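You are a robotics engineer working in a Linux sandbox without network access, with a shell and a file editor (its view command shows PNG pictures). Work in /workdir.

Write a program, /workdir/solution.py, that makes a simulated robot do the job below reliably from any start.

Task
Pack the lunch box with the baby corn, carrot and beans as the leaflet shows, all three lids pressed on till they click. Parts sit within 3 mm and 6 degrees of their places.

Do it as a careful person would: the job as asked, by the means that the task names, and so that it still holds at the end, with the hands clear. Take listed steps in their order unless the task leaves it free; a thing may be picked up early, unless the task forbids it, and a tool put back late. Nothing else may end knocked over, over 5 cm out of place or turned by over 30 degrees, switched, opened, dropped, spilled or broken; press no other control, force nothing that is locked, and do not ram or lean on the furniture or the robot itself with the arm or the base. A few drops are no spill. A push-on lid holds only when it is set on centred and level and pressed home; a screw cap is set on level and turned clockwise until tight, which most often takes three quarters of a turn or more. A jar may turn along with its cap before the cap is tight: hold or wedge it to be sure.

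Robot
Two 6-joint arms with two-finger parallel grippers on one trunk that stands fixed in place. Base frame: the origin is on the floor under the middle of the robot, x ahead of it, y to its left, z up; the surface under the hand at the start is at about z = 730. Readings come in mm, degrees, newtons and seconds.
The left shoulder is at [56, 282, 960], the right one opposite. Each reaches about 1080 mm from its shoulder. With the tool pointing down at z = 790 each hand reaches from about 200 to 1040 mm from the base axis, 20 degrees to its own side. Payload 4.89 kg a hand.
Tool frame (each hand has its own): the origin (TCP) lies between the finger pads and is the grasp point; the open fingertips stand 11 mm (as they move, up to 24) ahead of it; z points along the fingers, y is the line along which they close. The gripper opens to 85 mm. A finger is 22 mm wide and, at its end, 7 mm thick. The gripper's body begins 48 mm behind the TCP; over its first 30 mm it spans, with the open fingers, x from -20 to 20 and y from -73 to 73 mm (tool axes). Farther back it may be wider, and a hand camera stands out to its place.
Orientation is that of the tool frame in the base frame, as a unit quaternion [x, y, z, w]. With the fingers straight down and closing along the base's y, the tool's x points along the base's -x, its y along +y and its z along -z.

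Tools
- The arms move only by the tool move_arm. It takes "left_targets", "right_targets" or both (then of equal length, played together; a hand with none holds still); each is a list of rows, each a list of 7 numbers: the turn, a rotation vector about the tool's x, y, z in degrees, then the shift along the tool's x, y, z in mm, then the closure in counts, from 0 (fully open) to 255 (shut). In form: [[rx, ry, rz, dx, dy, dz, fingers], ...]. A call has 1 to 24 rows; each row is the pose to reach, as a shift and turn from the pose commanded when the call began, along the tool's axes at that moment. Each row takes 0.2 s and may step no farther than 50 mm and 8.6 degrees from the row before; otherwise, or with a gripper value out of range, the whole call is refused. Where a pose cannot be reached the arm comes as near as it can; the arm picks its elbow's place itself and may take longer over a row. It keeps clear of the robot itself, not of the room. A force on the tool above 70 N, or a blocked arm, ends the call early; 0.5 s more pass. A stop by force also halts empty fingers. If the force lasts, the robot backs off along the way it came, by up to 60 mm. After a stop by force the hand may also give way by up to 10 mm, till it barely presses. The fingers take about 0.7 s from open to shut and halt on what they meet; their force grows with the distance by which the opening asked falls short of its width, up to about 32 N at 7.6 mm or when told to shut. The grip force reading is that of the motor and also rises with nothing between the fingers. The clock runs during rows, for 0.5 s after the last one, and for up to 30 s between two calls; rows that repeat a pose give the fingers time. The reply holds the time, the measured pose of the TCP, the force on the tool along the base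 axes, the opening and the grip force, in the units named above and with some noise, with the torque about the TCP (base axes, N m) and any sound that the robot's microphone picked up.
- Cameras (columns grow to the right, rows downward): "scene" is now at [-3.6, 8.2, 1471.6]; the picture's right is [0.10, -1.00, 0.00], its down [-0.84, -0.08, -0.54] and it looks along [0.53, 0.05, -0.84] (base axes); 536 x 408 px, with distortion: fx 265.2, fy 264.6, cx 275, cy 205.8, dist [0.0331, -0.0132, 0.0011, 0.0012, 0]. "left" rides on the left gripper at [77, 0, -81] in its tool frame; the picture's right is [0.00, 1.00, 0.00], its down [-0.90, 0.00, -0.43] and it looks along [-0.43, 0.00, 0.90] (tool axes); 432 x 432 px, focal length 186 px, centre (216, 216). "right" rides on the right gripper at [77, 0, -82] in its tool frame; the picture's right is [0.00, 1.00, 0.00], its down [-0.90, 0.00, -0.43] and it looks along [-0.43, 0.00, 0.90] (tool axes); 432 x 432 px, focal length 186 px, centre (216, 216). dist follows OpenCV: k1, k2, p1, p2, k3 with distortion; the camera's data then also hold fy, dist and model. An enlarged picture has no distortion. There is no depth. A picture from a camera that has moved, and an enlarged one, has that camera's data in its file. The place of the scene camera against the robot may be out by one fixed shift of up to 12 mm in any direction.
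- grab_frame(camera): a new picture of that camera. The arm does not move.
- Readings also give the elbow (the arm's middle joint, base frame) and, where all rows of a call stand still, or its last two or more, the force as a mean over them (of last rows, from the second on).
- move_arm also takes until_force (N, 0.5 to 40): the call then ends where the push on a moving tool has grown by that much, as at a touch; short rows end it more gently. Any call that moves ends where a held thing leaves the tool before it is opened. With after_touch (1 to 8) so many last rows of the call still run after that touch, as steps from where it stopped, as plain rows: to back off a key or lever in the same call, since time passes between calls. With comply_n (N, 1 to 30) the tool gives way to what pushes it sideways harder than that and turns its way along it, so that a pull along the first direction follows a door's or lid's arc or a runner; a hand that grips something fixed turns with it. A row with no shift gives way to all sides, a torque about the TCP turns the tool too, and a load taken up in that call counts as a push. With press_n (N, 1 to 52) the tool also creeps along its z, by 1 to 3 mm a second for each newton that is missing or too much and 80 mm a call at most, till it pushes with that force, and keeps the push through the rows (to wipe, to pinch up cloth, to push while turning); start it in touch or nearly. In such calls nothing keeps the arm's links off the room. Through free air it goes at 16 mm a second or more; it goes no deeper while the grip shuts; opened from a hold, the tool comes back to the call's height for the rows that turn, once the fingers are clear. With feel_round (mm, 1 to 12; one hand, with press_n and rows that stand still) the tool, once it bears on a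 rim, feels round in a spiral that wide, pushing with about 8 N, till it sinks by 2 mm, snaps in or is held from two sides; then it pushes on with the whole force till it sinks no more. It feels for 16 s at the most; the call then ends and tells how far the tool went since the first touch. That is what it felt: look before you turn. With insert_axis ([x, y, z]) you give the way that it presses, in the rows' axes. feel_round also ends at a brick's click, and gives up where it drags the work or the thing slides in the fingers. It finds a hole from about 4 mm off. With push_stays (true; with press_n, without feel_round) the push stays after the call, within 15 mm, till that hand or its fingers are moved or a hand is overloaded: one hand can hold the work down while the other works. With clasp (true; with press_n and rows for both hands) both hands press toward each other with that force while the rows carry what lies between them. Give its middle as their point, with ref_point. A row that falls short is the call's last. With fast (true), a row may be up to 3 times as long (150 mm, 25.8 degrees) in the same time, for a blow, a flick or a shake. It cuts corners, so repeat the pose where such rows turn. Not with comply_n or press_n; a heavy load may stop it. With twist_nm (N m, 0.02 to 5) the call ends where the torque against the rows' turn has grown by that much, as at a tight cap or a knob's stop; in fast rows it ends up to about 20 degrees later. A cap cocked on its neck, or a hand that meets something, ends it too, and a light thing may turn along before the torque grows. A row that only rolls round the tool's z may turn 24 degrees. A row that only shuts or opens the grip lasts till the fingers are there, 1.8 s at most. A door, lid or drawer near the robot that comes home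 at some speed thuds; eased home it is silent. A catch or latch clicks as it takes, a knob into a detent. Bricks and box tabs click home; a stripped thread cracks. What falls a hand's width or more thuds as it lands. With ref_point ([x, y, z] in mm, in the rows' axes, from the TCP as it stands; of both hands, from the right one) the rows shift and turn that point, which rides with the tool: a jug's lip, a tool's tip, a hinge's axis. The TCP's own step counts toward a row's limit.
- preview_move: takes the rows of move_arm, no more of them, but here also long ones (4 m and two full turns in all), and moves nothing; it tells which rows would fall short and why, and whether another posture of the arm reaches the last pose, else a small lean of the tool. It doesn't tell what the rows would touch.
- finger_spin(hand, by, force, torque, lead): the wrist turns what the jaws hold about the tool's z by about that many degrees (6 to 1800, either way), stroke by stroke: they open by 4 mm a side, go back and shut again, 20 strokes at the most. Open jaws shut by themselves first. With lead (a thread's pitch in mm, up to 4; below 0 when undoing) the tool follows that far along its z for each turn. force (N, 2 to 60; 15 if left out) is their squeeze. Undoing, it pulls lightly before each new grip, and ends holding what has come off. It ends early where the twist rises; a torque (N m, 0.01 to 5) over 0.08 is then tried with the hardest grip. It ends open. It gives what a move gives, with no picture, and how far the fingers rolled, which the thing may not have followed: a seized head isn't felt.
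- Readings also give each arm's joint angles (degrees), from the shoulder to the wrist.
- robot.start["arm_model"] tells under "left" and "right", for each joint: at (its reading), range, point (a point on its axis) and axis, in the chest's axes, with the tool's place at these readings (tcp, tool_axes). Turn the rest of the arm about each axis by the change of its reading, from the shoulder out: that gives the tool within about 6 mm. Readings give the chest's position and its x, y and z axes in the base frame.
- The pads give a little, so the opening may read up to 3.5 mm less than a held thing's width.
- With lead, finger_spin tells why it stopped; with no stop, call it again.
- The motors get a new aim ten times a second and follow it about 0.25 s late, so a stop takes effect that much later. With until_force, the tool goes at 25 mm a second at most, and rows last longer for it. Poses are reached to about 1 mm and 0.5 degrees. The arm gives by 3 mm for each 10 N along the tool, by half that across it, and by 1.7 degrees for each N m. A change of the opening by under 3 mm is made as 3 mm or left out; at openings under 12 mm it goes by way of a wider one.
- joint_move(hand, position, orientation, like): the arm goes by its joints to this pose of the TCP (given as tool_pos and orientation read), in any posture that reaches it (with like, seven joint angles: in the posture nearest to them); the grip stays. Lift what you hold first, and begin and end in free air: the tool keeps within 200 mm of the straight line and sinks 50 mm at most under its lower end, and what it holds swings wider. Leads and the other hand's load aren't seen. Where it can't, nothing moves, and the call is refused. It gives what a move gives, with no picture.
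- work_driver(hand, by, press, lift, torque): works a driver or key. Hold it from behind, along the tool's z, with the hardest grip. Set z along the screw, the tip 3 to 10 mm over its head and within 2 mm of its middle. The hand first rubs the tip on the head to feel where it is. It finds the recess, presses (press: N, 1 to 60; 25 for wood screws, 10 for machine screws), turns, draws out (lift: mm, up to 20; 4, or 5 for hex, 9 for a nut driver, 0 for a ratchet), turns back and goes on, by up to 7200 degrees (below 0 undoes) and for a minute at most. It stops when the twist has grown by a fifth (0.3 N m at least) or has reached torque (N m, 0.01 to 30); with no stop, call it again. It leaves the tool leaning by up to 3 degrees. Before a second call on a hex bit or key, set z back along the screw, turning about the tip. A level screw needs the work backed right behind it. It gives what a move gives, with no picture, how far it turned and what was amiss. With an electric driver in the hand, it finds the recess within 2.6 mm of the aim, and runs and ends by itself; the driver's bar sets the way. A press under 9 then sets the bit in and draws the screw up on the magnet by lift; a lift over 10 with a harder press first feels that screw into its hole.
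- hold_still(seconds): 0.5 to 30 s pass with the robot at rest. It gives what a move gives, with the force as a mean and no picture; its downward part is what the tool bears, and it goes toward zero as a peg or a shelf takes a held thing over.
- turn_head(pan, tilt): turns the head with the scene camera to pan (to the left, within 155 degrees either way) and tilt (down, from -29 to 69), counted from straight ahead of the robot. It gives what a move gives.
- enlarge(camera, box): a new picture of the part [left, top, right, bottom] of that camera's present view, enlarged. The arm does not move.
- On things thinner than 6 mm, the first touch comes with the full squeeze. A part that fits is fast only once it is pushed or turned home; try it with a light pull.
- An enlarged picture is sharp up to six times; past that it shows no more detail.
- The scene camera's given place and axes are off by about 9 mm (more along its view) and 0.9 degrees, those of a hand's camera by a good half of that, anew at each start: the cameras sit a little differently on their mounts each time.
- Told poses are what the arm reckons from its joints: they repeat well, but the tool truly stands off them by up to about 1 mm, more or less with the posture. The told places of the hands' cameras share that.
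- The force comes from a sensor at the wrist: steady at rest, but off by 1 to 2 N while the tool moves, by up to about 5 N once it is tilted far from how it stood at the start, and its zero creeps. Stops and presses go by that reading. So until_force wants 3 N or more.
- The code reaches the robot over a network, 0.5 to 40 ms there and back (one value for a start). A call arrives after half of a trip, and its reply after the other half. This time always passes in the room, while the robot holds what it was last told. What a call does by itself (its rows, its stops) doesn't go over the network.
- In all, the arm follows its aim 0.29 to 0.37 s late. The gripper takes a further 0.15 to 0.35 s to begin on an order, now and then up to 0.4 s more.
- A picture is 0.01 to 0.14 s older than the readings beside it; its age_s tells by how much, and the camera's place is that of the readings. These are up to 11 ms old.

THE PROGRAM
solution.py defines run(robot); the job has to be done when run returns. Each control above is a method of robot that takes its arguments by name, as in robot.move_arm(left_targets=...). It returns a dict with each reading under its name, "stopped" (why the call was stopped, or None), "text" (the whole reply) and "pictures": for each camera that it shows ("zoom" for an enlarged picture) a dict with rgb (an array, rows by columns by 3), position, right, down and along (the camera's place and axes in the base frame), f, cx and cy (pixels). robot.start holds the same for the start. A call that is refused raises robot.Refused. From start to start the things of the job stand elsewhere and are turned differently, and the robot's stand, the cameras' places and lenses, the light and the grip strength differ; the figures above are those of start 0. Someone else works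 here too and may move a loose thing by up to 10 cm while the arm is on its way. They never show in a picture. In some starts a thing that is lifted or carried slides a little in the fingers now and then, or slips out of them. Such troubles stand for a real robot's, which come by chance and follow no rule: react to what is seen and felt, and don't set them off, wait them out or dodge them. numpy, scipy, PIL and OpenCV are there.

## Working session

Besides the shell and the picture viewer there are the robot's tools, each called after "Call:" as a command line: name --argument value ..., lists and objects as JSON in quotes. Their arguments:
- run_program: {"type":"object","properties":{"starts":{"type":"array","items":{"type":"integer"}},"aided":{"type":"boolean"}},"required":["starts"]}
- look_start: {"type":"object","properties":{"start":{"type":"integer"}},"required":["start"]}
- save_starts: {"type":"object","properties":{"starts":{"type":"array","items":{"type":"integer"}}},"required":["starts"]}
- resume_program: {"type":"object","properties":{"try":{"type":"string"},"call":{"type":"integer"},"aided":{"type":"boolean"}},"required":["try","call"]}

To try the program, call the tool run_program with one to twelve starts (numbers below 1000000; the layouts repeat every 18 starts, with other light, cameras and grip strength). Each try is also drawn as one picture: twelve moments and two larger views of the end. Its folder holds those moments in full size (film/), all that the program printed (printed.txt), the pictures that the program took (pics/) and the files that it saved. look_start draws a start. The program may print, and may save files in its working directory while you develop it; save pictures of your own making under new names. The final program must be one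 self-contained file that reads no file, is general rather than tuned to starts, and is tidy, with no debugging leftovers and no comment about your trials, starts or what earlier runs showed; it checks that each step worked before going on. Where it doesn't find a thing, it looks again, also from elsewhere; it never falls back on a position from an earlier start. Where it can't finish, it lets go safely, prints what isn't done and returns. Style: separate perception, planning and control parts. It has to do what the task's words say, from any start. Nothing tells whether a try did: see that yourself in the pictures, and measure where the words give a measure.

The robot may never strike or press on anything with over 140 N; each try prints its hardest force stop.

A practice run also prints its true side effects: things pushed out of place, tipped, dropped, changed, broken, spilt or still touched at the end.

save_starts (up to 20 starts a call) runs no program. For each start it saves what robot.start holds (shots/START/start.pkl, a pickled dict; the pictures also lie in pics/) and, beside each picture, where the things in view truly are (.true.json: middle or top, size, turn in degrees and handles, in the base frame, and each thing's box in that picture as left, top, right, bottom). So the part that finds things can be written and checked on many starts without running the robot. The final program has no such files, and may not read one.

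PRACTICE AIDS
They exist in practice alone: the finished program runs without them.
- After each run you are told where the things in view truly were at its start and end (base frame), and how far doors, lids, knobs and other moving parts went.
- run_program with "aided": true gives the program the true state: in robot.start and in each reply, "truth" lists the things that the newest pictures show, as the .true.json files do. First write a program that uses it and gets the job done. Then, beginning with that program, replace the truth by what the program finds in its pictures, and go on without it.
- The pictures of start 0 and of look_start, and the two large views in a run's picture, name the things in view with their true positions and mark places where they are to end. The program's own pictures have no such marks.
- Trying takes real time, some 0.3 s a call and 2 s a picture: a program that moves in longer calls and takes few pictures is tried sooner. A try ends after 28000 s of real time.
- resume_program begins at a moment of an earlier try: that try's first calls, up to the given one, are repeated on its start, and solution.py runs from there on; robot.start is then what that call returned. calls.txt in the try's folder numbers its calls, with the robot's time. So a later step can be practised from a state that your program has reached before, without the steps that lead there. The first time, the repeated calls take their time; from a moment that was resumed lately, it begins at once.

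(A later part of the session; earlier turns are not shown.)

```bash
cd /workdir; cat src/00_head* src/05_parts* src/10_perception*
```

```text
"""Packs the lunch box as its leaflet shows and presses the three lids on till they click.

Units are mm, degrees and newtons. A pose is a 4x4 matrix in the base frame. The pose of a
hand is that of its tool turned upright: z points away from the fingers, which close along y,
and the camera rides on the -x side.
"""
import re
from dataclasses import dataclass
from itertools import islice, product

import cv2
import numpy as np
from scipy import ndimage
from scipy.optimize import least_squares
from scipy.spatial.transform import Rotation


class Setback(Exception):
    """A step did not work; it may work when it is tried afresh."""


# ---------------------------------------------------------------------------------- geometry

def frame(x=0.0, y=0.0, z=0.0, yaw=0.0, pitch=0.0, roll=0.0):
    """The pose with this origin, turned about z, then its own y, then its own x."""
    angles = np.radians([yaw, pitch, roll])
    (ca, cb, cc), (sa, sb, sc) = np.cos(angles), np.sin(angles)
    return np.array([[ca * cb, ca * sb * sc - sa * cc, ca * sb * cc + sa * sc, x],
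                     [sa * cb, sa * sb * sc + ca * cc, sa * sb * cc - ca * sc, y],
                     [-sb, cb * sc, cb * cc, z],
                     [0.0, 0.0, 0.0, 1.0]])


def coords(pose):
    """The six arguments of frame() that give this pose."""
    angles = [np.arctan2(pose[1, 0], pose[0, 0]), -np.arcsin(np.clip(pose[2, 0], -1, 1)),
              np.arctan2(pose[2, 1], pose[2, 2])]
    return np.r_[pose[:3, 3], np.degrees(angles)]


def inverse(pose):
    return np.linalg.inv(pose)


def apply(pose, points):
    return np.asarray(points) @ pose[:3, :3].T + pose[:3, 3]


def raised(pose, by):
    return frame(z=by) @ pose


def at_height(pose, z):
    return raised(pose, z - pose[2, 3])


def levelled(pose):
    return frame(*coords(pose)[:4])


def tilt(pose):
    return float(np.degrees(np.arccos(np.clip(pose[2, 2], -1, 1))))


def apart(a, b):
    """The level distance between two poses."""
    return float(np.hypot(*(a[:2, 3] - b[:2, 3])))


def wrapped(angle, period=360.0):
    return (angle + period / 2) % period - period / 2


HALF_TURN = frame(yaw=180)
UPRIGHT = frame(pitch=180)      # from a tool's frame to its hand's, and back


# ------------------------------------------------------------------- the parts and their places

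TABLE_Z, BOARD_Z = 730.0, 742.0
FULL_OPENING = 85.2
LET_GO = 4.0                    # the fingers open by this much to let a part go
CAMERA_SPOT = (-77.0, 0.0, 81.0)
PARTITION_Y = -54.5


def slab(length, width, bottom, top, corner=0.0):
    """The corner points of an upright block, its upright edges rounded with this radius."""
    ring = [(sx * (length / 2 - corner) + corner * np.cos(angle),
             sy * (width / 2 - corner) + corner * np.sin(angle))
            for quarter, (sx, sy) in enumerate([(1, 1), (-1, 1), (-1, -1), (1, -1)])
            for angle in np.radians(90 * quarter + np.linspace(0, 90, 4 if corner else 1))]
    return np.array([(x, y, z) for z in (bottom, top) for x, y in ring])


def bevelled(length, width, height, bevel):
    return np.vstack([slab(length, width, bevel - height / 2, height / 2 - bevel),
                      slab(length - 2 * bevel, width - 2 * bevel, -height / 2, height / 2)])


def turned(profile, sides=12):
    """Points on a body that is round about x; the profile holds pairs of x and radius."""
    angles = np.arange(sides) * 2 * np.pi / sides
    return np.array([(x, r * np.cos(a), r * np.sin(a)) for x, r in profile for a in angles])


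def disc(profile):
    """Points on a body that is round about z."""
    return turned(profile, 36)[:, [1, 2, 0]]


@dataclass(frozen=True, eq=False)
class Kind:
    """A sort of thing. Its origin is its middle, and the fingers take it across its y.

    A block is given by the x and y of its middle, the z of its top, its length and its width.
    """
    name: str
    tint: str
    size: tuple
    shape: np.ndarray       # points whose outline is what a camera sees in that tint
    spread: tuple           # how far its z, yaw, pitch and roll may lie from a first guess
    period: float = 180.0   # it looks the same after this turn about z
    dim_foot: bool = False  # only its top edges show sharply
    girth: float = 0.0      # the opening of fingers that hold it
    bite: float = 0.0       # the z down to which the fingertips take it
    food: bool = False
    body: tuple = ()        # its blocks, unless it is a single one
    holder: tuple = ()      # the blocks of the rack or rest in which it is laid out
    perch: float = 0.0      # how far above the board that holds it

    @property
    def round(self):
        return self.size[0] == self.size[1]

    @property
    def blocks(self):
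        return self.body or ((0, 0, self.size[2] / 2, *self.size[:2]),)

    @property
    def resting_z(self):
        return BOARD_Z + self.perch + self.size[2] / 2


BOARD = Kind("board", "wood", (337, 797, 12), slab(337, 797, 6, 6), (0, 20, 0, 0))
BOX = Kind("box", "teal", (106, 206, 44), slab(106.3, 206.3, -19, 21.6, 6), (15, 20, 0, 0), dim_foot=True,
           body=((0, 0, -18, 106, 206), (0, PARTITION_Y, 12, 100, 3), (0, -78, -6, 50, 44),
                 (51.5, 0, 22, 3, 206), (-51.5, 0, 22, 3, 206), (0, 101.5, 22, 106, 3), (0, -101.5, 22, 106, 3)))
DIVIDER = Kind("divider", "white", (99, 3.6, 31), slab(99, 4, -15.5, 15.5), (0.5, 20, 0.5, 1),
               dim_foot=True, girth=3.6, bite=-0.5, holder=((0, 0, -3.5, 60, 15),))
CORN = Kind("baby corn", "yellow", (82, 14.5, 14.4),
            turned([(-41, 6.5), (-37, 7.8), (-10, 7.7), (20, 6.4), (36, 5.1), (41, 2.1)]), (6, 20, 15, 0),
            period=360, girth=14.4, bite=-2.5, food=True)
CARROT = Kind("carrot", "orange", (78, 12, 12), bevelled(78, 12, 12, 0.7), (6, 20, 15, 5),
              girth=12, bite=0, food=True)
BEAN = Kind("bean", "green", (80, 10.5, 10), turned([(-40, 5.4), (40, 5.4)]), (6, 20, 15, 0),
            girth=10.2, bite=-2.2, food=True)
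POT = Kind("sauce pot", "rim", (41, 41, 23), disc([(11.5, 19.2)]), (6, 0, 20, 20), girth=41, bite=2.5)
POT_LID = Kind("sauce pot lid", "red", (41, 41, 12), disc([(-6, 17.2), (-1, 20.6), (6, 20.6)]),
               (6, 0, 15, 15), girth=41, bite=-1)
LID = Kind("box lid", "deep teal", (206, 106, 21), slab(184, 29, -1.5, 10.5), (4, 20, 3, 1), dim_foot=True,
           girth=29, bite=1, body=((0, 0, -1.5, 206, 106), (0, 0, 10.5, 184, 29)))
CHOPSTICK = Kind("chopstick", "red", (170, 6.5, 7), turned([(-85, 4.2), (85, 2.3)]), (6, 20, 4, 0),
                 period=360, girth=6.5, bite=-2, holder=((54, 0, -3.5, 10, 40), (-54, 0, -3.5, 10, 40)), perch=8)
COVER = Kind("chopstick cover", "teal", (190, 35.6, 14), slab(190, 35.6, -7, 7), (4, 20, 3, 1), dim_foot=True,
             girth=35.6, bite=-4)


@dataclass(frozen=True, eq=False)
class Place:
    """Where the leaflet puts a part, in the frame of the base that takes it."""
    kind: Kind
    base: Kind
    pose: np.ndarray
    vantage: tuple          # the shift of the hand from there at which it sees both part and base
    entry: float = 0.0      # the depth to which it is guided in; a part without one is laid in
    clicks: bool = False


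def row(kind, middle, pitch):
    """Three pieces side by side on the box's floor; the middle one goes in last."""
    return [Place(kind, BOX, frame(0, middle + side * pitch, kind.size[2] / 2 - 18), (0, 0, 65))
            for side in (1, -1, 0)]


LEAFLET = [
    *(Place(DIVIDER, BOX, frame(0, y, -2.5), (35, 0, 75), entry=40) for y in (40, -10)),
    *row(CORN, 70.9, 17.2), *row(CARROT, 14.8, 14.0), *row(BEAN, -32.6, 12.4),
    Place(POT, BOX, frame(0, -78, -6.5, yaw=-90), (-45, 0, 85), entry=40),
    Place(POT_LID, POT, frame(z=12.5), (55, 0, 45), entry=5, clicks=True),
    Place(LID, BOX, frame(z=27.5, yaw=90), (0, 110, 30), entry=5, clicks=True),
    *(Place(CHOPSTICK, LID, frame(0, y, 3.5, yaw=180), (0, 35, 50)) for y in (4.7, -4.7)),
    Place(COVER, LID, frame(z=6.5), (0, 95, 30), entry=11, clicks=True),
]


# -------------------------------------------------------------------------------- perception

# For each tint: how much of it a colour holds, a damping for dark colours, and the share of
# the brightness from which a colour counts as that tint.
TINTS = {
    "teal": (lambda r, g, b: np.minimum(g, b) - r, 40, 0.11),
    "deep teal": (lambda r, g, b: np.maximum(np.minimum(g, b) - r, 0.1 * g), 5, 0.3),
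    "green": (lambda r, g, b: np.minimum(2.2 * g - 2 * r, g - b), 15, 0.28),
    "yellow": (lambda r, g, b: g - b - np.maximum(r - g, 2 * (g - r) - 0.1 * g), 40, 0.11),
    "orange": (lambda r, g, b: np.minimum(g - b, r - g), 100, 0.15),
    "red": (lambda r, g, b: r - 2 * g + b, 30, 0.30),
    "white": (lambda r, g, b: np.minimum(r, b) - 0.7 * np.maximum(r, g), 100, 0.08),
    "wood": (lambda r, g, b: r - g, 10, 0.13),
}
BOARD_COLOUR = np.array([1.0, 0.774, 0.644])    # under white light
RIM_WIDTH = 3.0


def tint_score(colours, tint):
    """About +1 for colours of this tint, 0 at its border and -1 or less for others."""
    amount, damping, border = TINTS[tint]
    return amount(*np.moveaxis(colours, -1, 0)) / (colours.max(-1) + damping) / border - 1


def camera_pose(picture):
    left, _, right = np.linalg.svd(np.transpose([picture[k] for k in ("right", "down", "along")]))
    pose = frame(*picture["position"])
    pose[:3, :3] = left @ right
    return pose


class View:
    """A picture with the place of its camera: a mount on a carrier, which is the hand."""

    def __init__(self, picture, carrier, mount, gains=1.0):
        self.image = (picture["rgb"] * gains).astype(np.float32)
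        self.focal = picture["f"]
        self.centre = np.array([picture["cx"], picture["cy"]]) - 0.5
        self.carrier = carrier
        self.camera = carrier @ mount
        self.hidden = np.zeros(self.image.shape[:2], np.uint8)

    def project(self, points):
        """The pixels of these points, and the size of a pixel there in mm."""
        local = (np.asarray(points) - self.camera[:3, 3]) @ self.camera[:3, :3]
        grain = np.maximum(local[..., 2], 1.0) / self.focal
        return local[..., :2] / grain[..., None] + self.centre, grain

    def window(self, points):
        """The square part of the picture that holds these points; None if that is all of it."""
        size = len(self.image)
        pixels = np.clip(self.project(points)[0], 0, size)
        side = int(max(np.ptp(pixels, axis=0).max(), size / 6))
        left, top = np.clip((pixels.min(0) + pixels.max(0) - side) / 2, 0, size - side).astype(int).tolist()
        return [left, top, left + side, top + side] if side < 0.92 * size else None

    def hide(self, points):
        """Marks what lies within the outline of these points as not to be looked at."""
        pixels = np.clip(self.project(points)[0], -2e4, 2e4).astype(np.int32)
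        cv2.fillConvexPoly(self.hidden, cv2.convexHull(pixels), 1)

    def sample(self, pixels):
        """The colours at a grid of pixels, and which of them can be seen."""
        u, v = np.moveaxis(pixels.astype(np.float32), -1, 0)
        colours = cv2.remap(self.image, u, v, cv2.INTER_LINEAR, borderMode=cv2.BORDER_REPLICATE)
        return colours, cv2.remap(self.hidden, u, v, cv2.INTER_NEAREST, borderValue=1) == 0

    def plan_view(self, pose, half, cell):
        """The square round a pose's origin as seen down its z: columns along x, rows along y."""
        steps = np.arange(-round(half / cell), round(half / cell) + 1) * cell
        x, y = np.meshgrid(steps, steps)
        return self.sample(self.project(apply(pose, np.dstack([x, y, 0 * x])))[0])


def block_matches(layer, length, width):
    """How well, and at which yaw, a block of this size in cells stands out at each cell."""
    size, middle = layer.shape[::-1], ((len(layer) - 1) / 2,) * 2
    length, width = int(length) | 1, int(width) | 1
    best, best_yaw = np.full(layer.shape, -1.0, np.float32), np.zeros(layer.shape)
    for yaw in np.arange(0, 180, np.clip(50 * width / length, 2, 5)):
        spin = cv2.getRotationMatrix2D(middle, yaw, 1)
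        spun = cv2.warpAffine(layer, spin, size)
        half = cv2.blur(spun, (length // 2 | 1, width))
        side, end = cv2.blur(spun, (length, 3)), cv2.blur(spun, (3, width))
        inside = np.minimum(np.roll(half, length // 4, 1), np.roll(half, -(length // 4), 1))
        around = [np.roll(side, sign * (width // 2 + 5), 0) for sign in (1, -1)]
        around += [np.roll(end, sign * (length // 2 + 5), 1) for sign in (1, -1)]
        match = inside - (np.max(around, 0) + np.mean(around, 0)) / 2
        match = cv2.warpAffine(match, spin, size, flags=cv2.INTER_LINEAR | cv2.WARP_INVERSE_MAP)
        best_yaw[match > best] = yaw
        best = np.maximum(best, match)
    return best, best_yaw


def ring_matches(colours, seen, radius):
    """How well a thin, bright, closed ring of about this radius in cells lies round each cell."""
    light = np.log(colours.min(-1) + 20)
    ridges = cv2.morphologyEx(light, cv2.MORPH_TOPHAT, np.ones((5, 5)))
    ridges = np.clip(ridges / 0.15 - 0.2, 0, 1) * seen
    y, x = np.mgrid[-20:21, -20:21]
    band = np.clip(1 - (np.hypot(x, y) / radius - 0.93) ** 2 / 0.13, 0, 1)
    sector = np.floor(np.arctan2(y, x) / np.pi * 6) % 12
    arcs = [cv2.filter2D(ridges, -1, band * (sector == k) / radius) for k in range(12)]
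    return cv2.blur(np.minimum(np.sort(arcs, 0)[:4], 1).mean(0), (3, 3)), np.zeros(light.shape)


def detect(view, kind, around, half, count):
    """Rough level poses, at the height of `around`, of up to `count` things like this kind."""
    middle, cell = frame(*around[:3, 3]), 1.5
    colours, seen = view.plan_view(raised(middle, kind.shape[:, 2].mean()), half * 1.2 + 60, cell)
    length, width = np.ptp(kind.shape, axis=0)[:2] / cell
    if kind.tint == "rim":
        match, yaws = ring_matches(colours, seen, length / 2)
    else:
        layer = np.clip(0.5 + 1.5 * tint_score(colours, kind.tint), 0, 1) * seen
        match, yaws = block_matches(layer.astype(np.float32), length, max(width, 3))
    y, x = (np.indices(match.shape) - len(match) // 2) * cell
    match[np.maximum(abs(x), abs(y)) > half] = 0
    poses = []
    while len(poses) < count and match.max() > 0.2:
        peak = np.unravel_index(match.argmax(), match.shape)
        local = frame(x[peak], y[peak], 0, yaws[peak])
        poses.append(middle @ local)
        offsets = abs(apply(inverse(local), np.dstack([x, y, 0 * x])))
        match[(offsets[..., 0] < length * cell * 0.8) & (offsets[..., 1] < width * cell * 0.6 + 4)] = 0
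    return poses


def detect_broad(views, kind, around, half):
    """The poses of broad patches with the tint and outline of this kind, the likeliest first."""
    middle, cell = frame(*around[:3, 3]), 3.0
    plans = [view.plan_view(middle, half + kind.size[1] * 0.7, cell) for view in views]
    mask = sum(np.clip(tint_score(colours, kind.tint), -0.3, 0.3) * seen for colours, seen in plans) > 0
    mask = ndimage.binary_opening(ndimage.binary_fill_holes(ndimage.binary_closing(mask)), iterations=4)
    patches = cv2.findContours(mask.astype(np.uint8), cv2.RETR_EXTERNAL, cv2.CHAIN_APPROX_SIMPLE)[0]
    fits = []
    for centre, (across, along), yaw in map(cv2.minAreaRect, patches):
        if min(across, along) * cell > 0.8 * kind.size[0]:
            x, y = (np.array(centre) - len(mask) // 2) * cell
            rough = middle @ frame(x, y, 0, wrapped(yaw + 90 * (across > along), 180))
            fits.append(fit(kind, rough, views, (30, 30, *kind.spread), (24.0, 16.0, 8.0, 4.0, 2.0)))
    return [pose for pose, quality in sorted(fits, key=lambda f: -f[1]) if quality > 0.4]


def outline(view, kind, pose):
    """Points of a thing, in its own frame, along its outline, and the outward ways in the picture."""
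    pixels = view.project(apply(pose, kind.shape))[0]
    corners = cv2.convexHull(pixels.astype(np.float32), returnPoints=False)[:, 0]
    points, normals = [], []
    for a, b in zip(corners, np.roll(corners, -1)):
        du, dv = pixels[b] - pixels[a]
        length = np.hypot(du, dv) + 1e-9
        count = int(np.clip(0.45 * length ** 0.75, 1, 120))
        shares = (np.arange(count)[:, None] + 0.5) / count
        points.append(kind.shape[a] + shares * (kind.shape[b] - kind.shape[a]))
        normals.append(np.tile([dv / length, -du / length], (count, 1)))
    return np.vstack(points), np.vstack(normals)


class Trace:
    """The edges that a view shows within `reach` mm of a thing's supposed outline."""

    def __init__(self, view, kind, pose, reach):
        points, normals = outline(view, kind, pose)
        pixels, grain = view.project(apply(pose, points))
        margin = RIM_WIDTH / 2 if kind.tint == "rim" else 0.0
        stride = np.maximum((reach + margin) / grain / 14, 0.4)[:, None] * normals
        steps = np.arange(-20, 21)
        lines = pixels[:, None] + stride[:, None] * steps[:, None]
        samples = [view.sample(lines + (shift * normals[:, ::-1] * [1, -1])[:, None])
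                   for shift in (-1, 0, 1)]
        colours = np.mean([sample[0] for sample in samples], 0)
        seen = samples[1][1][:, 12:29].all(1)
        step_mm = np.linalg.norm(stride, axis=1) * grain
        if kind.tint == "rim":
            strength = sharp = self.rim_strength(colours, margin / step_mm)
        else:
            score = tint_score(colours, kind.tint)
            strength, sharp = self.fall(np.clip(score, -1.5, 0.8)), self.fall(score)
        within = abs(steps) * step_mm[:, None] <= np.maximum(reach, 2 * grain)[:, None]
        peak = (strength * within * (1 - (steps / 24) ** 2)).argmax(1)
        rows = np.arange(len(peak))
        weights = (np.maximum(sharp, 0) * (abs(steps - steps[peak, None]) <= 4)) ** 3 + 1e-12
        offsets = np.clip(weights @ steps / weights.sum(1), steps[peak] - 4, steps[peak] + 4)
        found = seen & (strength[rows, peak] > 0.035)
        self.view, self.visible = view, int(seen.sum())
        self.points, self.normals = points[found], normals[found]
        self.pixels = (pixels + stride * offsets[:, None])[found]
        blurred = kind.dim_foot & (points[:, 2] < kind.shape[:, 2].max() - 0.5)
        self.doubt = (np.hypot(0.5, 0.25 / grain) * np.where(blurred, 4, 1))[found]

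    @staticmethod
    def fall(values):
        return -ndimage.gaussian_filter1d(values, 1.5, axis=1, order=1, mode="nearest")

    def rim_strength(self, colours, half_width):
        """High where the light rises half a rim before and falls half a rim after."""
        fall = self.fall(np.log(colours.min(-1) + 20))
        rows, columns = np.indices(fall.shape)
        after, before = (np.maximum(sign * ndimage.map_coordinates(
            fall, [rows, columns + sign * half_width[:, None]], order=1), 0) for sign in (1, -1))
        return 4 * np.sqrt((after + 0.001) * (before + 0.001))

    def misses(self, pose):
        """How far each edge lies off the outline at this pose, in units of its uncertainty."""
        pixels = self.view.project(apply(pose, self.points))[0]
        return ((pixels - self.pixels) * self.normals).sum(1) / self.doubt


def adjust(misses, start, spread):
    """The values, expected within `spread` of zero, that make the misses least."""
    spread = np.asarray(spread, float)
    free = spread > 0

    def filled(values):
        full = np.zeros(len(spread))
        full[free] = values
        return full

    def costs(values):
        miss = misses(filled(values))
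        return np.r_[np.sign(miss) * np.sqrt(np.log1p(miss ** 2 / 3) / 2), values / spread[free]]

    return filled(least_squares(costs, start[free], x_scale=spread[free], max_nfev=25).x)


def agreement(traces, pose):
    """The share of the visible outline that fits this pose, in the view that fits worst."""
    return min((abs(t.misses(pose)) < 2.5).sum() / max(t.visible, 15) for t in traces)


def fit(kind, guess, views, spread=None, reaches=(7.0, 4.0, 2.0, 1.2)):
    """The pose near a guess at which a thing's outline fits the views, and how well it does."""
    spread = (20, 20, *kind.spread) if spread is None else spread
    change = np.zeros(6)
    for reach in reaches:
        traces = [Trace(view, kind, guess @ frame(*change), reach) for view in views]
        change = adjust(lambda values: np.concatenate(
            [trace.misses(guess @ frame(*values)) for trace in traces]) / reach, change, spread)
    pose = guess @ frame(*change)
    return pose, agreement(traces, pose)


def ways_to_lie(kind):
    """Changes to a rough level pose from which to begin fitting."""
    if kind is POT:
        return [frame()] + [frame(z=-4, yaw=yaw, pitch=22) for yaw in (0, 90, 180, 270)]
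    shifts = (0, 9, -9) if kind.size[0] > 150 else (0,)
    return [frame(shift, yaw=yaw) for shift in shifts for yaw in np.arange(0, kind.period, 180)]


def recognise(kind, rough, views, spread=None):
    """The best fit over the ways in which a thing may lie at a rough pose."""
    return max((fit(kind, rough @ way, views, spread) for way in ways_to_lie(kind)), key=lambda f: f[1])


def calibrate(views, mount, box):
    """The camera's true mount and the box's pose from several views, and how well they fit."""
    def box_at(values):
        for view in views:
            view.camera = view.carrier @ mount @ frame(*values[6:])
        return box @ frame(*values[:6])

    def misses(values):
        pose = box_at(values)
        return np.concatenate([trace.misses(pose) for trace in traces]) / reach

    change = np.zeros(12)
    for reach in (14.0, 8.0, 4.0, 2.0, 1.2):
        traces = [Trace(view, BOX, box_at(change), reach) for view in views]
        change = adjust(misses, change, (30, 30, 0.1, 10, 0, 0, 6, 6, 15, 0.7, 0.7, 0.7))
    return mount @ frame(*change[6:]), box_at(change), agreement(traces, box_at(change))


def face_box(views, box):
    """The box's pose, turned so that the wall before the pot's pocket lies on its -y side."""
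    def ridge(view, pose):
        x, y = np.meshgrid(np.arange(-40.0, 40.0), PARTITION_Y + np.array([-3, 0, 3]))
        colours, seen = view.sample(view.project(apply(pose, np.dstack([x, y, 0 * x + 12])))[0])
        before, top, behind = np.log(colours.sum(-1) + 30)
        return np.clip(np.minimum(top - before, top - behind), 0, 0.2) @ seen.all(0)

    return max(box, box @ HALF_TURN, key=lambda pose: sum(ridge(view, pose) for view in views))


def rough_balance(picture):
    """Gains that make the brighter half of a picture nearly grey."""
    colours = picture["rgb"].reshape(-1, 3) + 1.0
    colours = colours[colours.min(1) >= np.median(colours.min(1))]
    gains = 1 / np.median(colours / colours[:, :1], 0)
    return gains / gains.mean()


def white_balance(views, box):
    """Gains that give the board round the box the colour that it has under white light."""
    around = apply(box, [slab(BOX.size[0] + gap, BOX.size[1] + gap, -22, -22, 60)
                         for gap in range(70, 110, 4)])
    samples = [view.sample(view.project(around)[0]) for view in views]
    colours = np.vstack([colours[seen] for colours, seen in samples]) + 1
    gains = BOARD_COLOUR / np.median(colours / colours[:, :1], 0)
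    return gains / gains.mean()


def finger_shapes(width):
    """Points round each finger and its links, in the hand's frame."""
    inner, tip = width / 2 - 1, fingertip(width) + 1.5
    section = [(12.5, inner, -tip), (12.5, inner + 10, -tip), (14, inner + 18, 12 - tip),
               (12.5, inner, 38 - tip), (21, inner + 36, 48 - tip), (21, inner + 36, 75)]
    finger = np.array([(sign * x, y, z) for x, y, z in section for sign in (1, -1)])
    return [finger, finger * [1, -1, 1], slab(44, 90, 44, 75)]


def fingertip(width):
    """How far the fingertips stand ahead of the grasp point at this opening."""
    return float(np.interp(width, [0, 20, 41, 60, 85], [24.3, 24, 22, 18.5, 11]))
```

```bash
cd /workdir; cat src/20_planning* src/30_control*
```

```text
# ---------------------------------------------------------------------------------- planning

@dataclass(eq=False)
class Thing:
    kind: Kind
    pose: np.ndarray


@dataclass(eq=False)
class Grasp:
    hand: np.ndarray
    girth: float
    opening: float
    cost: float


class Layout:
    """What is known of the things on the table."""

    def __init__(self, box):
        self.bases = {BOX: box}
        self.board = None
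        self.loose, self.holders = [], []
        self.packed = {}        # for each filled place, its part's pose in the frame of the base

    def target(self, place):
        return self.bases[place.base] @ place.pose

    def packed_things(self):
        return [Thing(place.kind, self.bases[place.base] @ pose) for place, pose in self.packed.items()]

    def wanted(self, kind):
        return sum(place.kind is kind and place not in self.packed for place in LEAFLET)

    def beyond_board(self, point):
        """How far a point lies outside the board's outline; negative within it."""
        return float((abs(apply(inverse(self.board), point)) - np.divide(BOARD.size, 2))[:2].max())

    def obstacles(self, but=None):
        things = [Thing(BOARD, self.board), Thing(BOX, self.bases[BOX]), *self.loose, *self.packed_things()]
        return Obstacles([(thing.pose, thing.kind.blocks) for thing in things if thing is not but] + self.holders)

    def rested(self, kind, pose):
        """A measured pose, made exact if the thing lies flat on the table or the board."""
        for surface in (TABLE_Z, BOARD_Z):
            z = surface + kind.size[2] / 2
            if abs(pose[2, 3] - z) < 2.5 and np.radians(tilt(pose)) * kind.size[0] < 6:
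                return at_height(levelled(pose), z)
        return pose


class Obstacles:
    """Blocks that reach down to the table."""

    def __init__(self, groups):
        blocks = [(pose, block) for pose, group in groups for block in group]
        self.into = np.array([inverse(pose @ frame(*block[:3])) for pose, block in blocks])
        self.half = np.array([(block[3] / 2, block[4] / 2, 0) for _, block in blocks])

    def clearance(self, points):
        local = self.into[:, :3, :3] @ points.T + self.into[:, :3, 3:]
        local[:, :2] = abs(local[:, :2])
        return min((local - self.half[..., None]).max(1).min(), points[:, 2].min() - TABLE_Z)


def finger_undersides(opening, girth):
    """Points on the faces of the fingers that look down, in the hand's frame."""
    profile = [(0, 0), (3.2, 0), (6.5, 0), (8.5, 7.5), (11, 9.5), (14, 12)]
    profile += [(out, 24.5 + 0.75 * out) for out in range(17, 33, 3)]
    return np.array([(x, side * (opening / 2 + out), up - fingertip(girth))
                     for x in np.linspace(-11, 11, 9) for out, up in profile for side in (1, -1)])


def holds_on(thing):
    """The frames at which the fingers could close on a thing, each with its girth and a cost."""
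    kind, pose = thing.kind, thing.pose
    if kind.round:
        uphill = np.degrees(np.arctan2(pose[2, 1], pose[2, 0]))
        yaws = (uphill, uphill + 180) if tilt(pose) > 8 else range(0, 360, 20)
        return [(pose @ frame(yaw=yaw), kind.girth, 0.0) for yaw in yaws]
    holds = [(pose @ frame(shift, yaw=yaw), kind.girth, abs(shift) / 8)
             for yaw in (0, 180) for shift in range(-30, 31, 6)]
    if kind.size[0] < FULL_OPENING:
        holds += [(pose @ frame(0, shift, 0, yaw), kind.size[0], 6 + abs(shift) / 8)
                  for yaw in (90, -90) for shift in range(-6, 7, 3)]
    return holds


def plan_grasps(thing, layout):
    """The grasps of a thing that leave the fingers clear of all else, the best first."""
    obstacles, grasps = layout.obstacles(but=thing), []
    for centre, girth, cost in holds_on(thing):
        x, y, z, yaw, pitch, _ = coords(centre)
        for lean, lift, margin in product({pitch, 0.0}, (0, 1.8), (6, 3.5, 2)):
            hand = frame(x, y, z, yaw, lean) @ frame(z=thing.kind.bite + lift + fingertip(girth))
            opening = min(girth + 2 * margin, FULL_OPENING)
            room = min(obstacles.clearance(apply(hand, finger_undersides(width, girth)))
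                       for width in (opening, girth))
            camera_out = max(layout.beyond_board(apply(hand, CAMERA_SPOT)), 0)
            if room > 0.8:
                grasps.append(Grasp(hand, girth, opening, cost + abs(pitch - lean) / 8 + lift
                                    + 4 / margin - 3 * min(room, 2.4) + camera_out / 100))
    return sorted(grasps, key=lambda grasp: grasp.cost)


def hold_of(thing, hand):
    """The pose of a thing in the hand that has closed on it, which centres and squares it."""
    x, _, z, yaw, _, _ = coords(inverse(hand) @ thing.pose)
    up = (inverse(hand) @ thing.pose)[:3, 2]
    square = 0 if thing.kind.round else 90 * round(yaw / 90)
    return frame(x, 0, z, pitch=np.degrees(np.arctan2(up[0], up[2]))) @ frame(yaw=square)


def well_held(held):
    """Whether a thing sits in the hand so that it can go into its place like this."""
    x, _, z, yaw, _, _ = coords(held.pose)
    depth = z + held.kind.bite + fingertip(held.kind.girth)
    return (abs(x) < held.kind.size[0] / 8 and abs(depth) < 6 and tilt(held.pose) < 7
            and abs(wrapped(yaw, 180)) < 45)


def release_pose(hand, girth, obstacles):
    """The lowest pose above this one at which the fingers can let go."""
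    fingers = np.vstack([finger_undersides(width, girth) for width in (girth, girth + LET_GO)])
    while obstacles.clearance(apply(hand, fingers)) < 1.3:
        hand = raised(hand, 0.25)
    return hand


def free_spots(thing, layout):
    """Poses on the board where a thing can be laid down and taken afresh, the nearest first."""
    obstacles = layout.obstacles(but=thing)
    length, width, height = thing.kind.size
    x, y = np.meshgrid(np.arange(-length / 2 - 20, length / 2 + 25, 5), np.arange(-width / 2 - 28, width / 2 + 33, 5))
    footprint = np.c_[x.ravel(), y.ravel(), np.full(x.size, 2 - height / 2)]
    spots = [frame(*apply(layout.board, (u, v, 0))[:2], BOARD_Z + height / 2, coords(thing.pose)[3] + turn)
             for u in range(-100, 101, 20) for v in range(-340, 341, 20) for turn in (0, 45, -45, 90)]
    for spot in sorted(spots, key=lambda spot: apart(spot, thing.pose)):
        corners = apply(spot, slab(length, width, 0, 0))
        if max(map(layout.beyond_board, corners)) < -15 and obstacles.clearance(apply(spot, footprint)) > 1:
            yield spot


# ----------------------------------------------------------------------------------- control

CRUISE_Z = 845.0        # at this height a hand and its load pass over everything on the board
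WRIST_RANGE = 163.0
PRESS_LIMIT = 52.0


class Arm:
    """One arm with its gripper and camera. Keeps track of the pose last commanded."""

    def __init__(self, robot, side):
        self.robot, self.side = robot, side
        self.reply = robot.start
        self.aim = self.pose
        self.counts = self.to_counts(self.width)
        self.held = None        # a Thing, with its pose in the hand's frame
        self.clicks = 0
        model = robot.start["arm_model"][side]
        self.shoulder = np.array(model["point"][0][:2])
        self.sign = np.sign(self.shoulder[1])
        self.arm_offset = np.subtract(model["point"][1], model["point"][0]) @ model["axis"][1]
        self.picture = robot.start["pictures"][side]
        self.told_mount = inverse(self.pose) @ camera_pose(self.picture)
        self.mount = self.told_mount
        self.gains = rough_balance(self.picture)

    def reading(self, name):
        return self.reply[f"{self.side}_{name}"]

    @property
    def pose(self):
        tool = frame(*self.reading("tool_pos"))
        tool[:3, :3] = Rotation.from_quat(self.reading("orientation")).as_matrix()
        return tool @ UPRIGHT

    @property
    def width(self):
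        return self.reading("gripper_width")

    @property
    def push(self):
        return self.reading("ft_force")[2]

    @staticmethod
    def to_counts(width):
        return int(np.clip(round(255 * (1 - width / FULL_OPENING)), 0, 255))

    def view(self, points=None):
        """A new picture from the hand's camera, enlarged to show these points."""
        window = None if points is None else View(self.picture, self.pose, self.mount).window(points)
        if window is None:
            picture = self.robot.grab_frame(camera=self.side)["pictures"][self.side]
        else:
            picture = self.robot.enlarge(camera=self.side, box=window)["pictures"]["zoom"]
        hand = camera_pose(picture) @ inverse(self.told_mount)
        hand[:3, 3] = self.pose[:3, 3]
        view = View(picture, hand, self.mount, self.gains)
        for shape in finger_shapes(self.width):
            view.hide(apply(hand, shape))
        return view

    def heading(self, pose):
        """The hand's yaw at this place when the wrist is in the middle of its range."""
        dx, dy = pose[:2, 3] - self.shoulder
        return np.degrees(np.arctan2(dy, dx) - np.arcsin(np.clip(self.arm_offset / np.hypot(dx, dy), -1, 1)))

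    def wrist_turn(self, pose):
        return wrapped(coords(pose)[3] - self.heading(pose))

    def strain(self, pose):
        """A cost for how near a pose brings the wrist to the end of its range."""
        share = abs(self.wrist_turn(pose)) / WRIST_RANGE
        return 0.5 * share ** 2 if share < 1 else np.inf

    def targets(self, poses):
        steps = [UPRIGHT @ inverse(self.aim) @ pose @ UPRIGHT for pose in poses]
        return {f"{self.side}_targets": [[*Rotation.from_matrix(step[:3, :3]).as_rotvec(degrees=True).tolist(),
                                          *step[:3, 3].tolist(), self.counts] for step in steps]}

    def path(self, poses, step=48.0, turn=8.4):
        """Row poses through these poses, slower at each corner and within the wrist's range."""
        corners = [coords(pose) for pose in (self.aim, *poses)]
        for corner, pose in zip(corners, (self.aim, *poses)):
            corner[3] = self.heading(pose) + self.wrist_turn(pose)
        rows = []
        for a, b in zip(corners, corners[1:]):
            length = max(np.linalg.norm((b - a)[:3]) / step, np.abs(b - a)[3:].sum() / turn)
            weights = [1.0] if length < 0.4 else [0.35] + [1.0] * int(np.ceil(length - 0.7)) + [0.35]
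            if length > 1e-3:
                rows += [frame(*(a + (b - a) * share)) for share in np.cumsum(weights) / sum(weights)]
        return rows or [poses[-1]]

    def can_reach(self, *poses):
        preview = self.robot.preview_move(**self.targets(self.path(poses, step=400, turn=60)))
        return "every row is in reach" in preview["text"]

    def play(self, poses, **options):
        """Goes through the poses, a row each. Tells whether a touch that was asked for came."""
        for first in range(0, len(poses), 24):
            batch = poses[first:first + 24]
            self.reply = self.robot.move_arm(**self.targets(batch), **options)
            self.aim = batch[-1]
            self.clicks += bool(re.search("heard:.*(snap|click)", self.reply["text"]))
            stop = self.reply["stopped"]
            if stop and "row's line" in stop:
                self.aim = self.aim @ frame(z=(inverse(self.aim) @ self.pose)[2, 3])
                return True
            if stop or "out of reach" in self.reply["text"]:
                self.aim = self.pose
                if stop and "as was asked" in stop:
                    return True
                raise Setback(stop or f"the {self.side} hand cannot reach there")
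        return False

    def move(self, *poses, width=None, step=48.0):
        if width is not None:
            self.counts = self.to_counts(width)
        self.play(self.path(poses, step) + [poses[-1]])

    def travel(self, goal, width=None):
        """Goes up, across and down; the fingers change their opening only once they are up."""
        start, end = (at_height(pose, max(pose[2, 3], CRUISE_Z)) for pose in (self.aim, goal))
        if width is not None and self.aim[2, 3] < CRUISE_Z - 1:
            self.move(start)
        self.move(start, end, goal, width=width)

    def grip(self, width):
        self.counts = self.to_counts(width)
        self.play([self.aim])

    def probe(self, depth, step=1.5, force=3.5):
        """Goes down along the fingers till it touches; tells how much of the depth was left."""
        goal = self.aim @ frame(z=-depth)
        depths = np.linspace(0, depth, int(max(np.ceil(depth / step), 1)) + 1)[1:]
        self.play([self.aim @ frame(z=-down) for down in depths], until_force=force)
        return (inverse(goal) @ self.pose)[2, 3]

    def settle(self, goal):
        """Comes back to a pose from a little aside till the hand stops very near to it."""
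        close_enough, aside = np.array([0.2, 0.2, 9, 0.13, 0.3, 0.3]), np.array([9, 9, 0, 4, 2, 2])
        for patience in np.linspace(1, 1.8, 12):
            miss = coords(inverse(goal) @ self.pose)
            off = abs(miss) > close_enough * patience
            if not off.any():
                return
            aim = self.aim @ frame(*(-0.7 * miss * off))
            self.play([raised(aim @ frame(*(aside * off * patience)), 8), aim, aim])

    def rub(self, radius):
        """Circles, wider and wider, while it bears lightly on what it touches."""
        centre = raised(self.aim, -1.0)
        radii, angles = np.linspace(0.5, radius, 21), np.arange(21) * np.radians(50)
        self.play([centre, *(centre @ frame(r * np.cos(a), r * np.sin(a)) for r, a in zip(radii, angles)), centre])

    def press(self):
        """Pushes down harder and harder till there is a click, and eases off again."""
        start, clicks, rest = self.aim, self.clicks, self.push
        for depth in np.arange(2.5, 30, 2.5):
            self.play([raised(start, -depth)])
            if self.clicks > clicks or self.push - rest > PRESS_LIMIT:
                break
        self.move(raised(start, 5), step=8)


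class Arms:
    """The two arms, of which one works while the other stands aside."""

    def __init__(self, robot):
        self.left, self.right = Arm(robot, "left"), Arm(robot, "right")
        self.active = self.left

    def use(self, arm):
        if arm is not self.active:
            self.park()
            self.active = arm
        return arm

    def park(self):
        self.active.travel(frame(480, 440 * self.active.sign, 1030))
```

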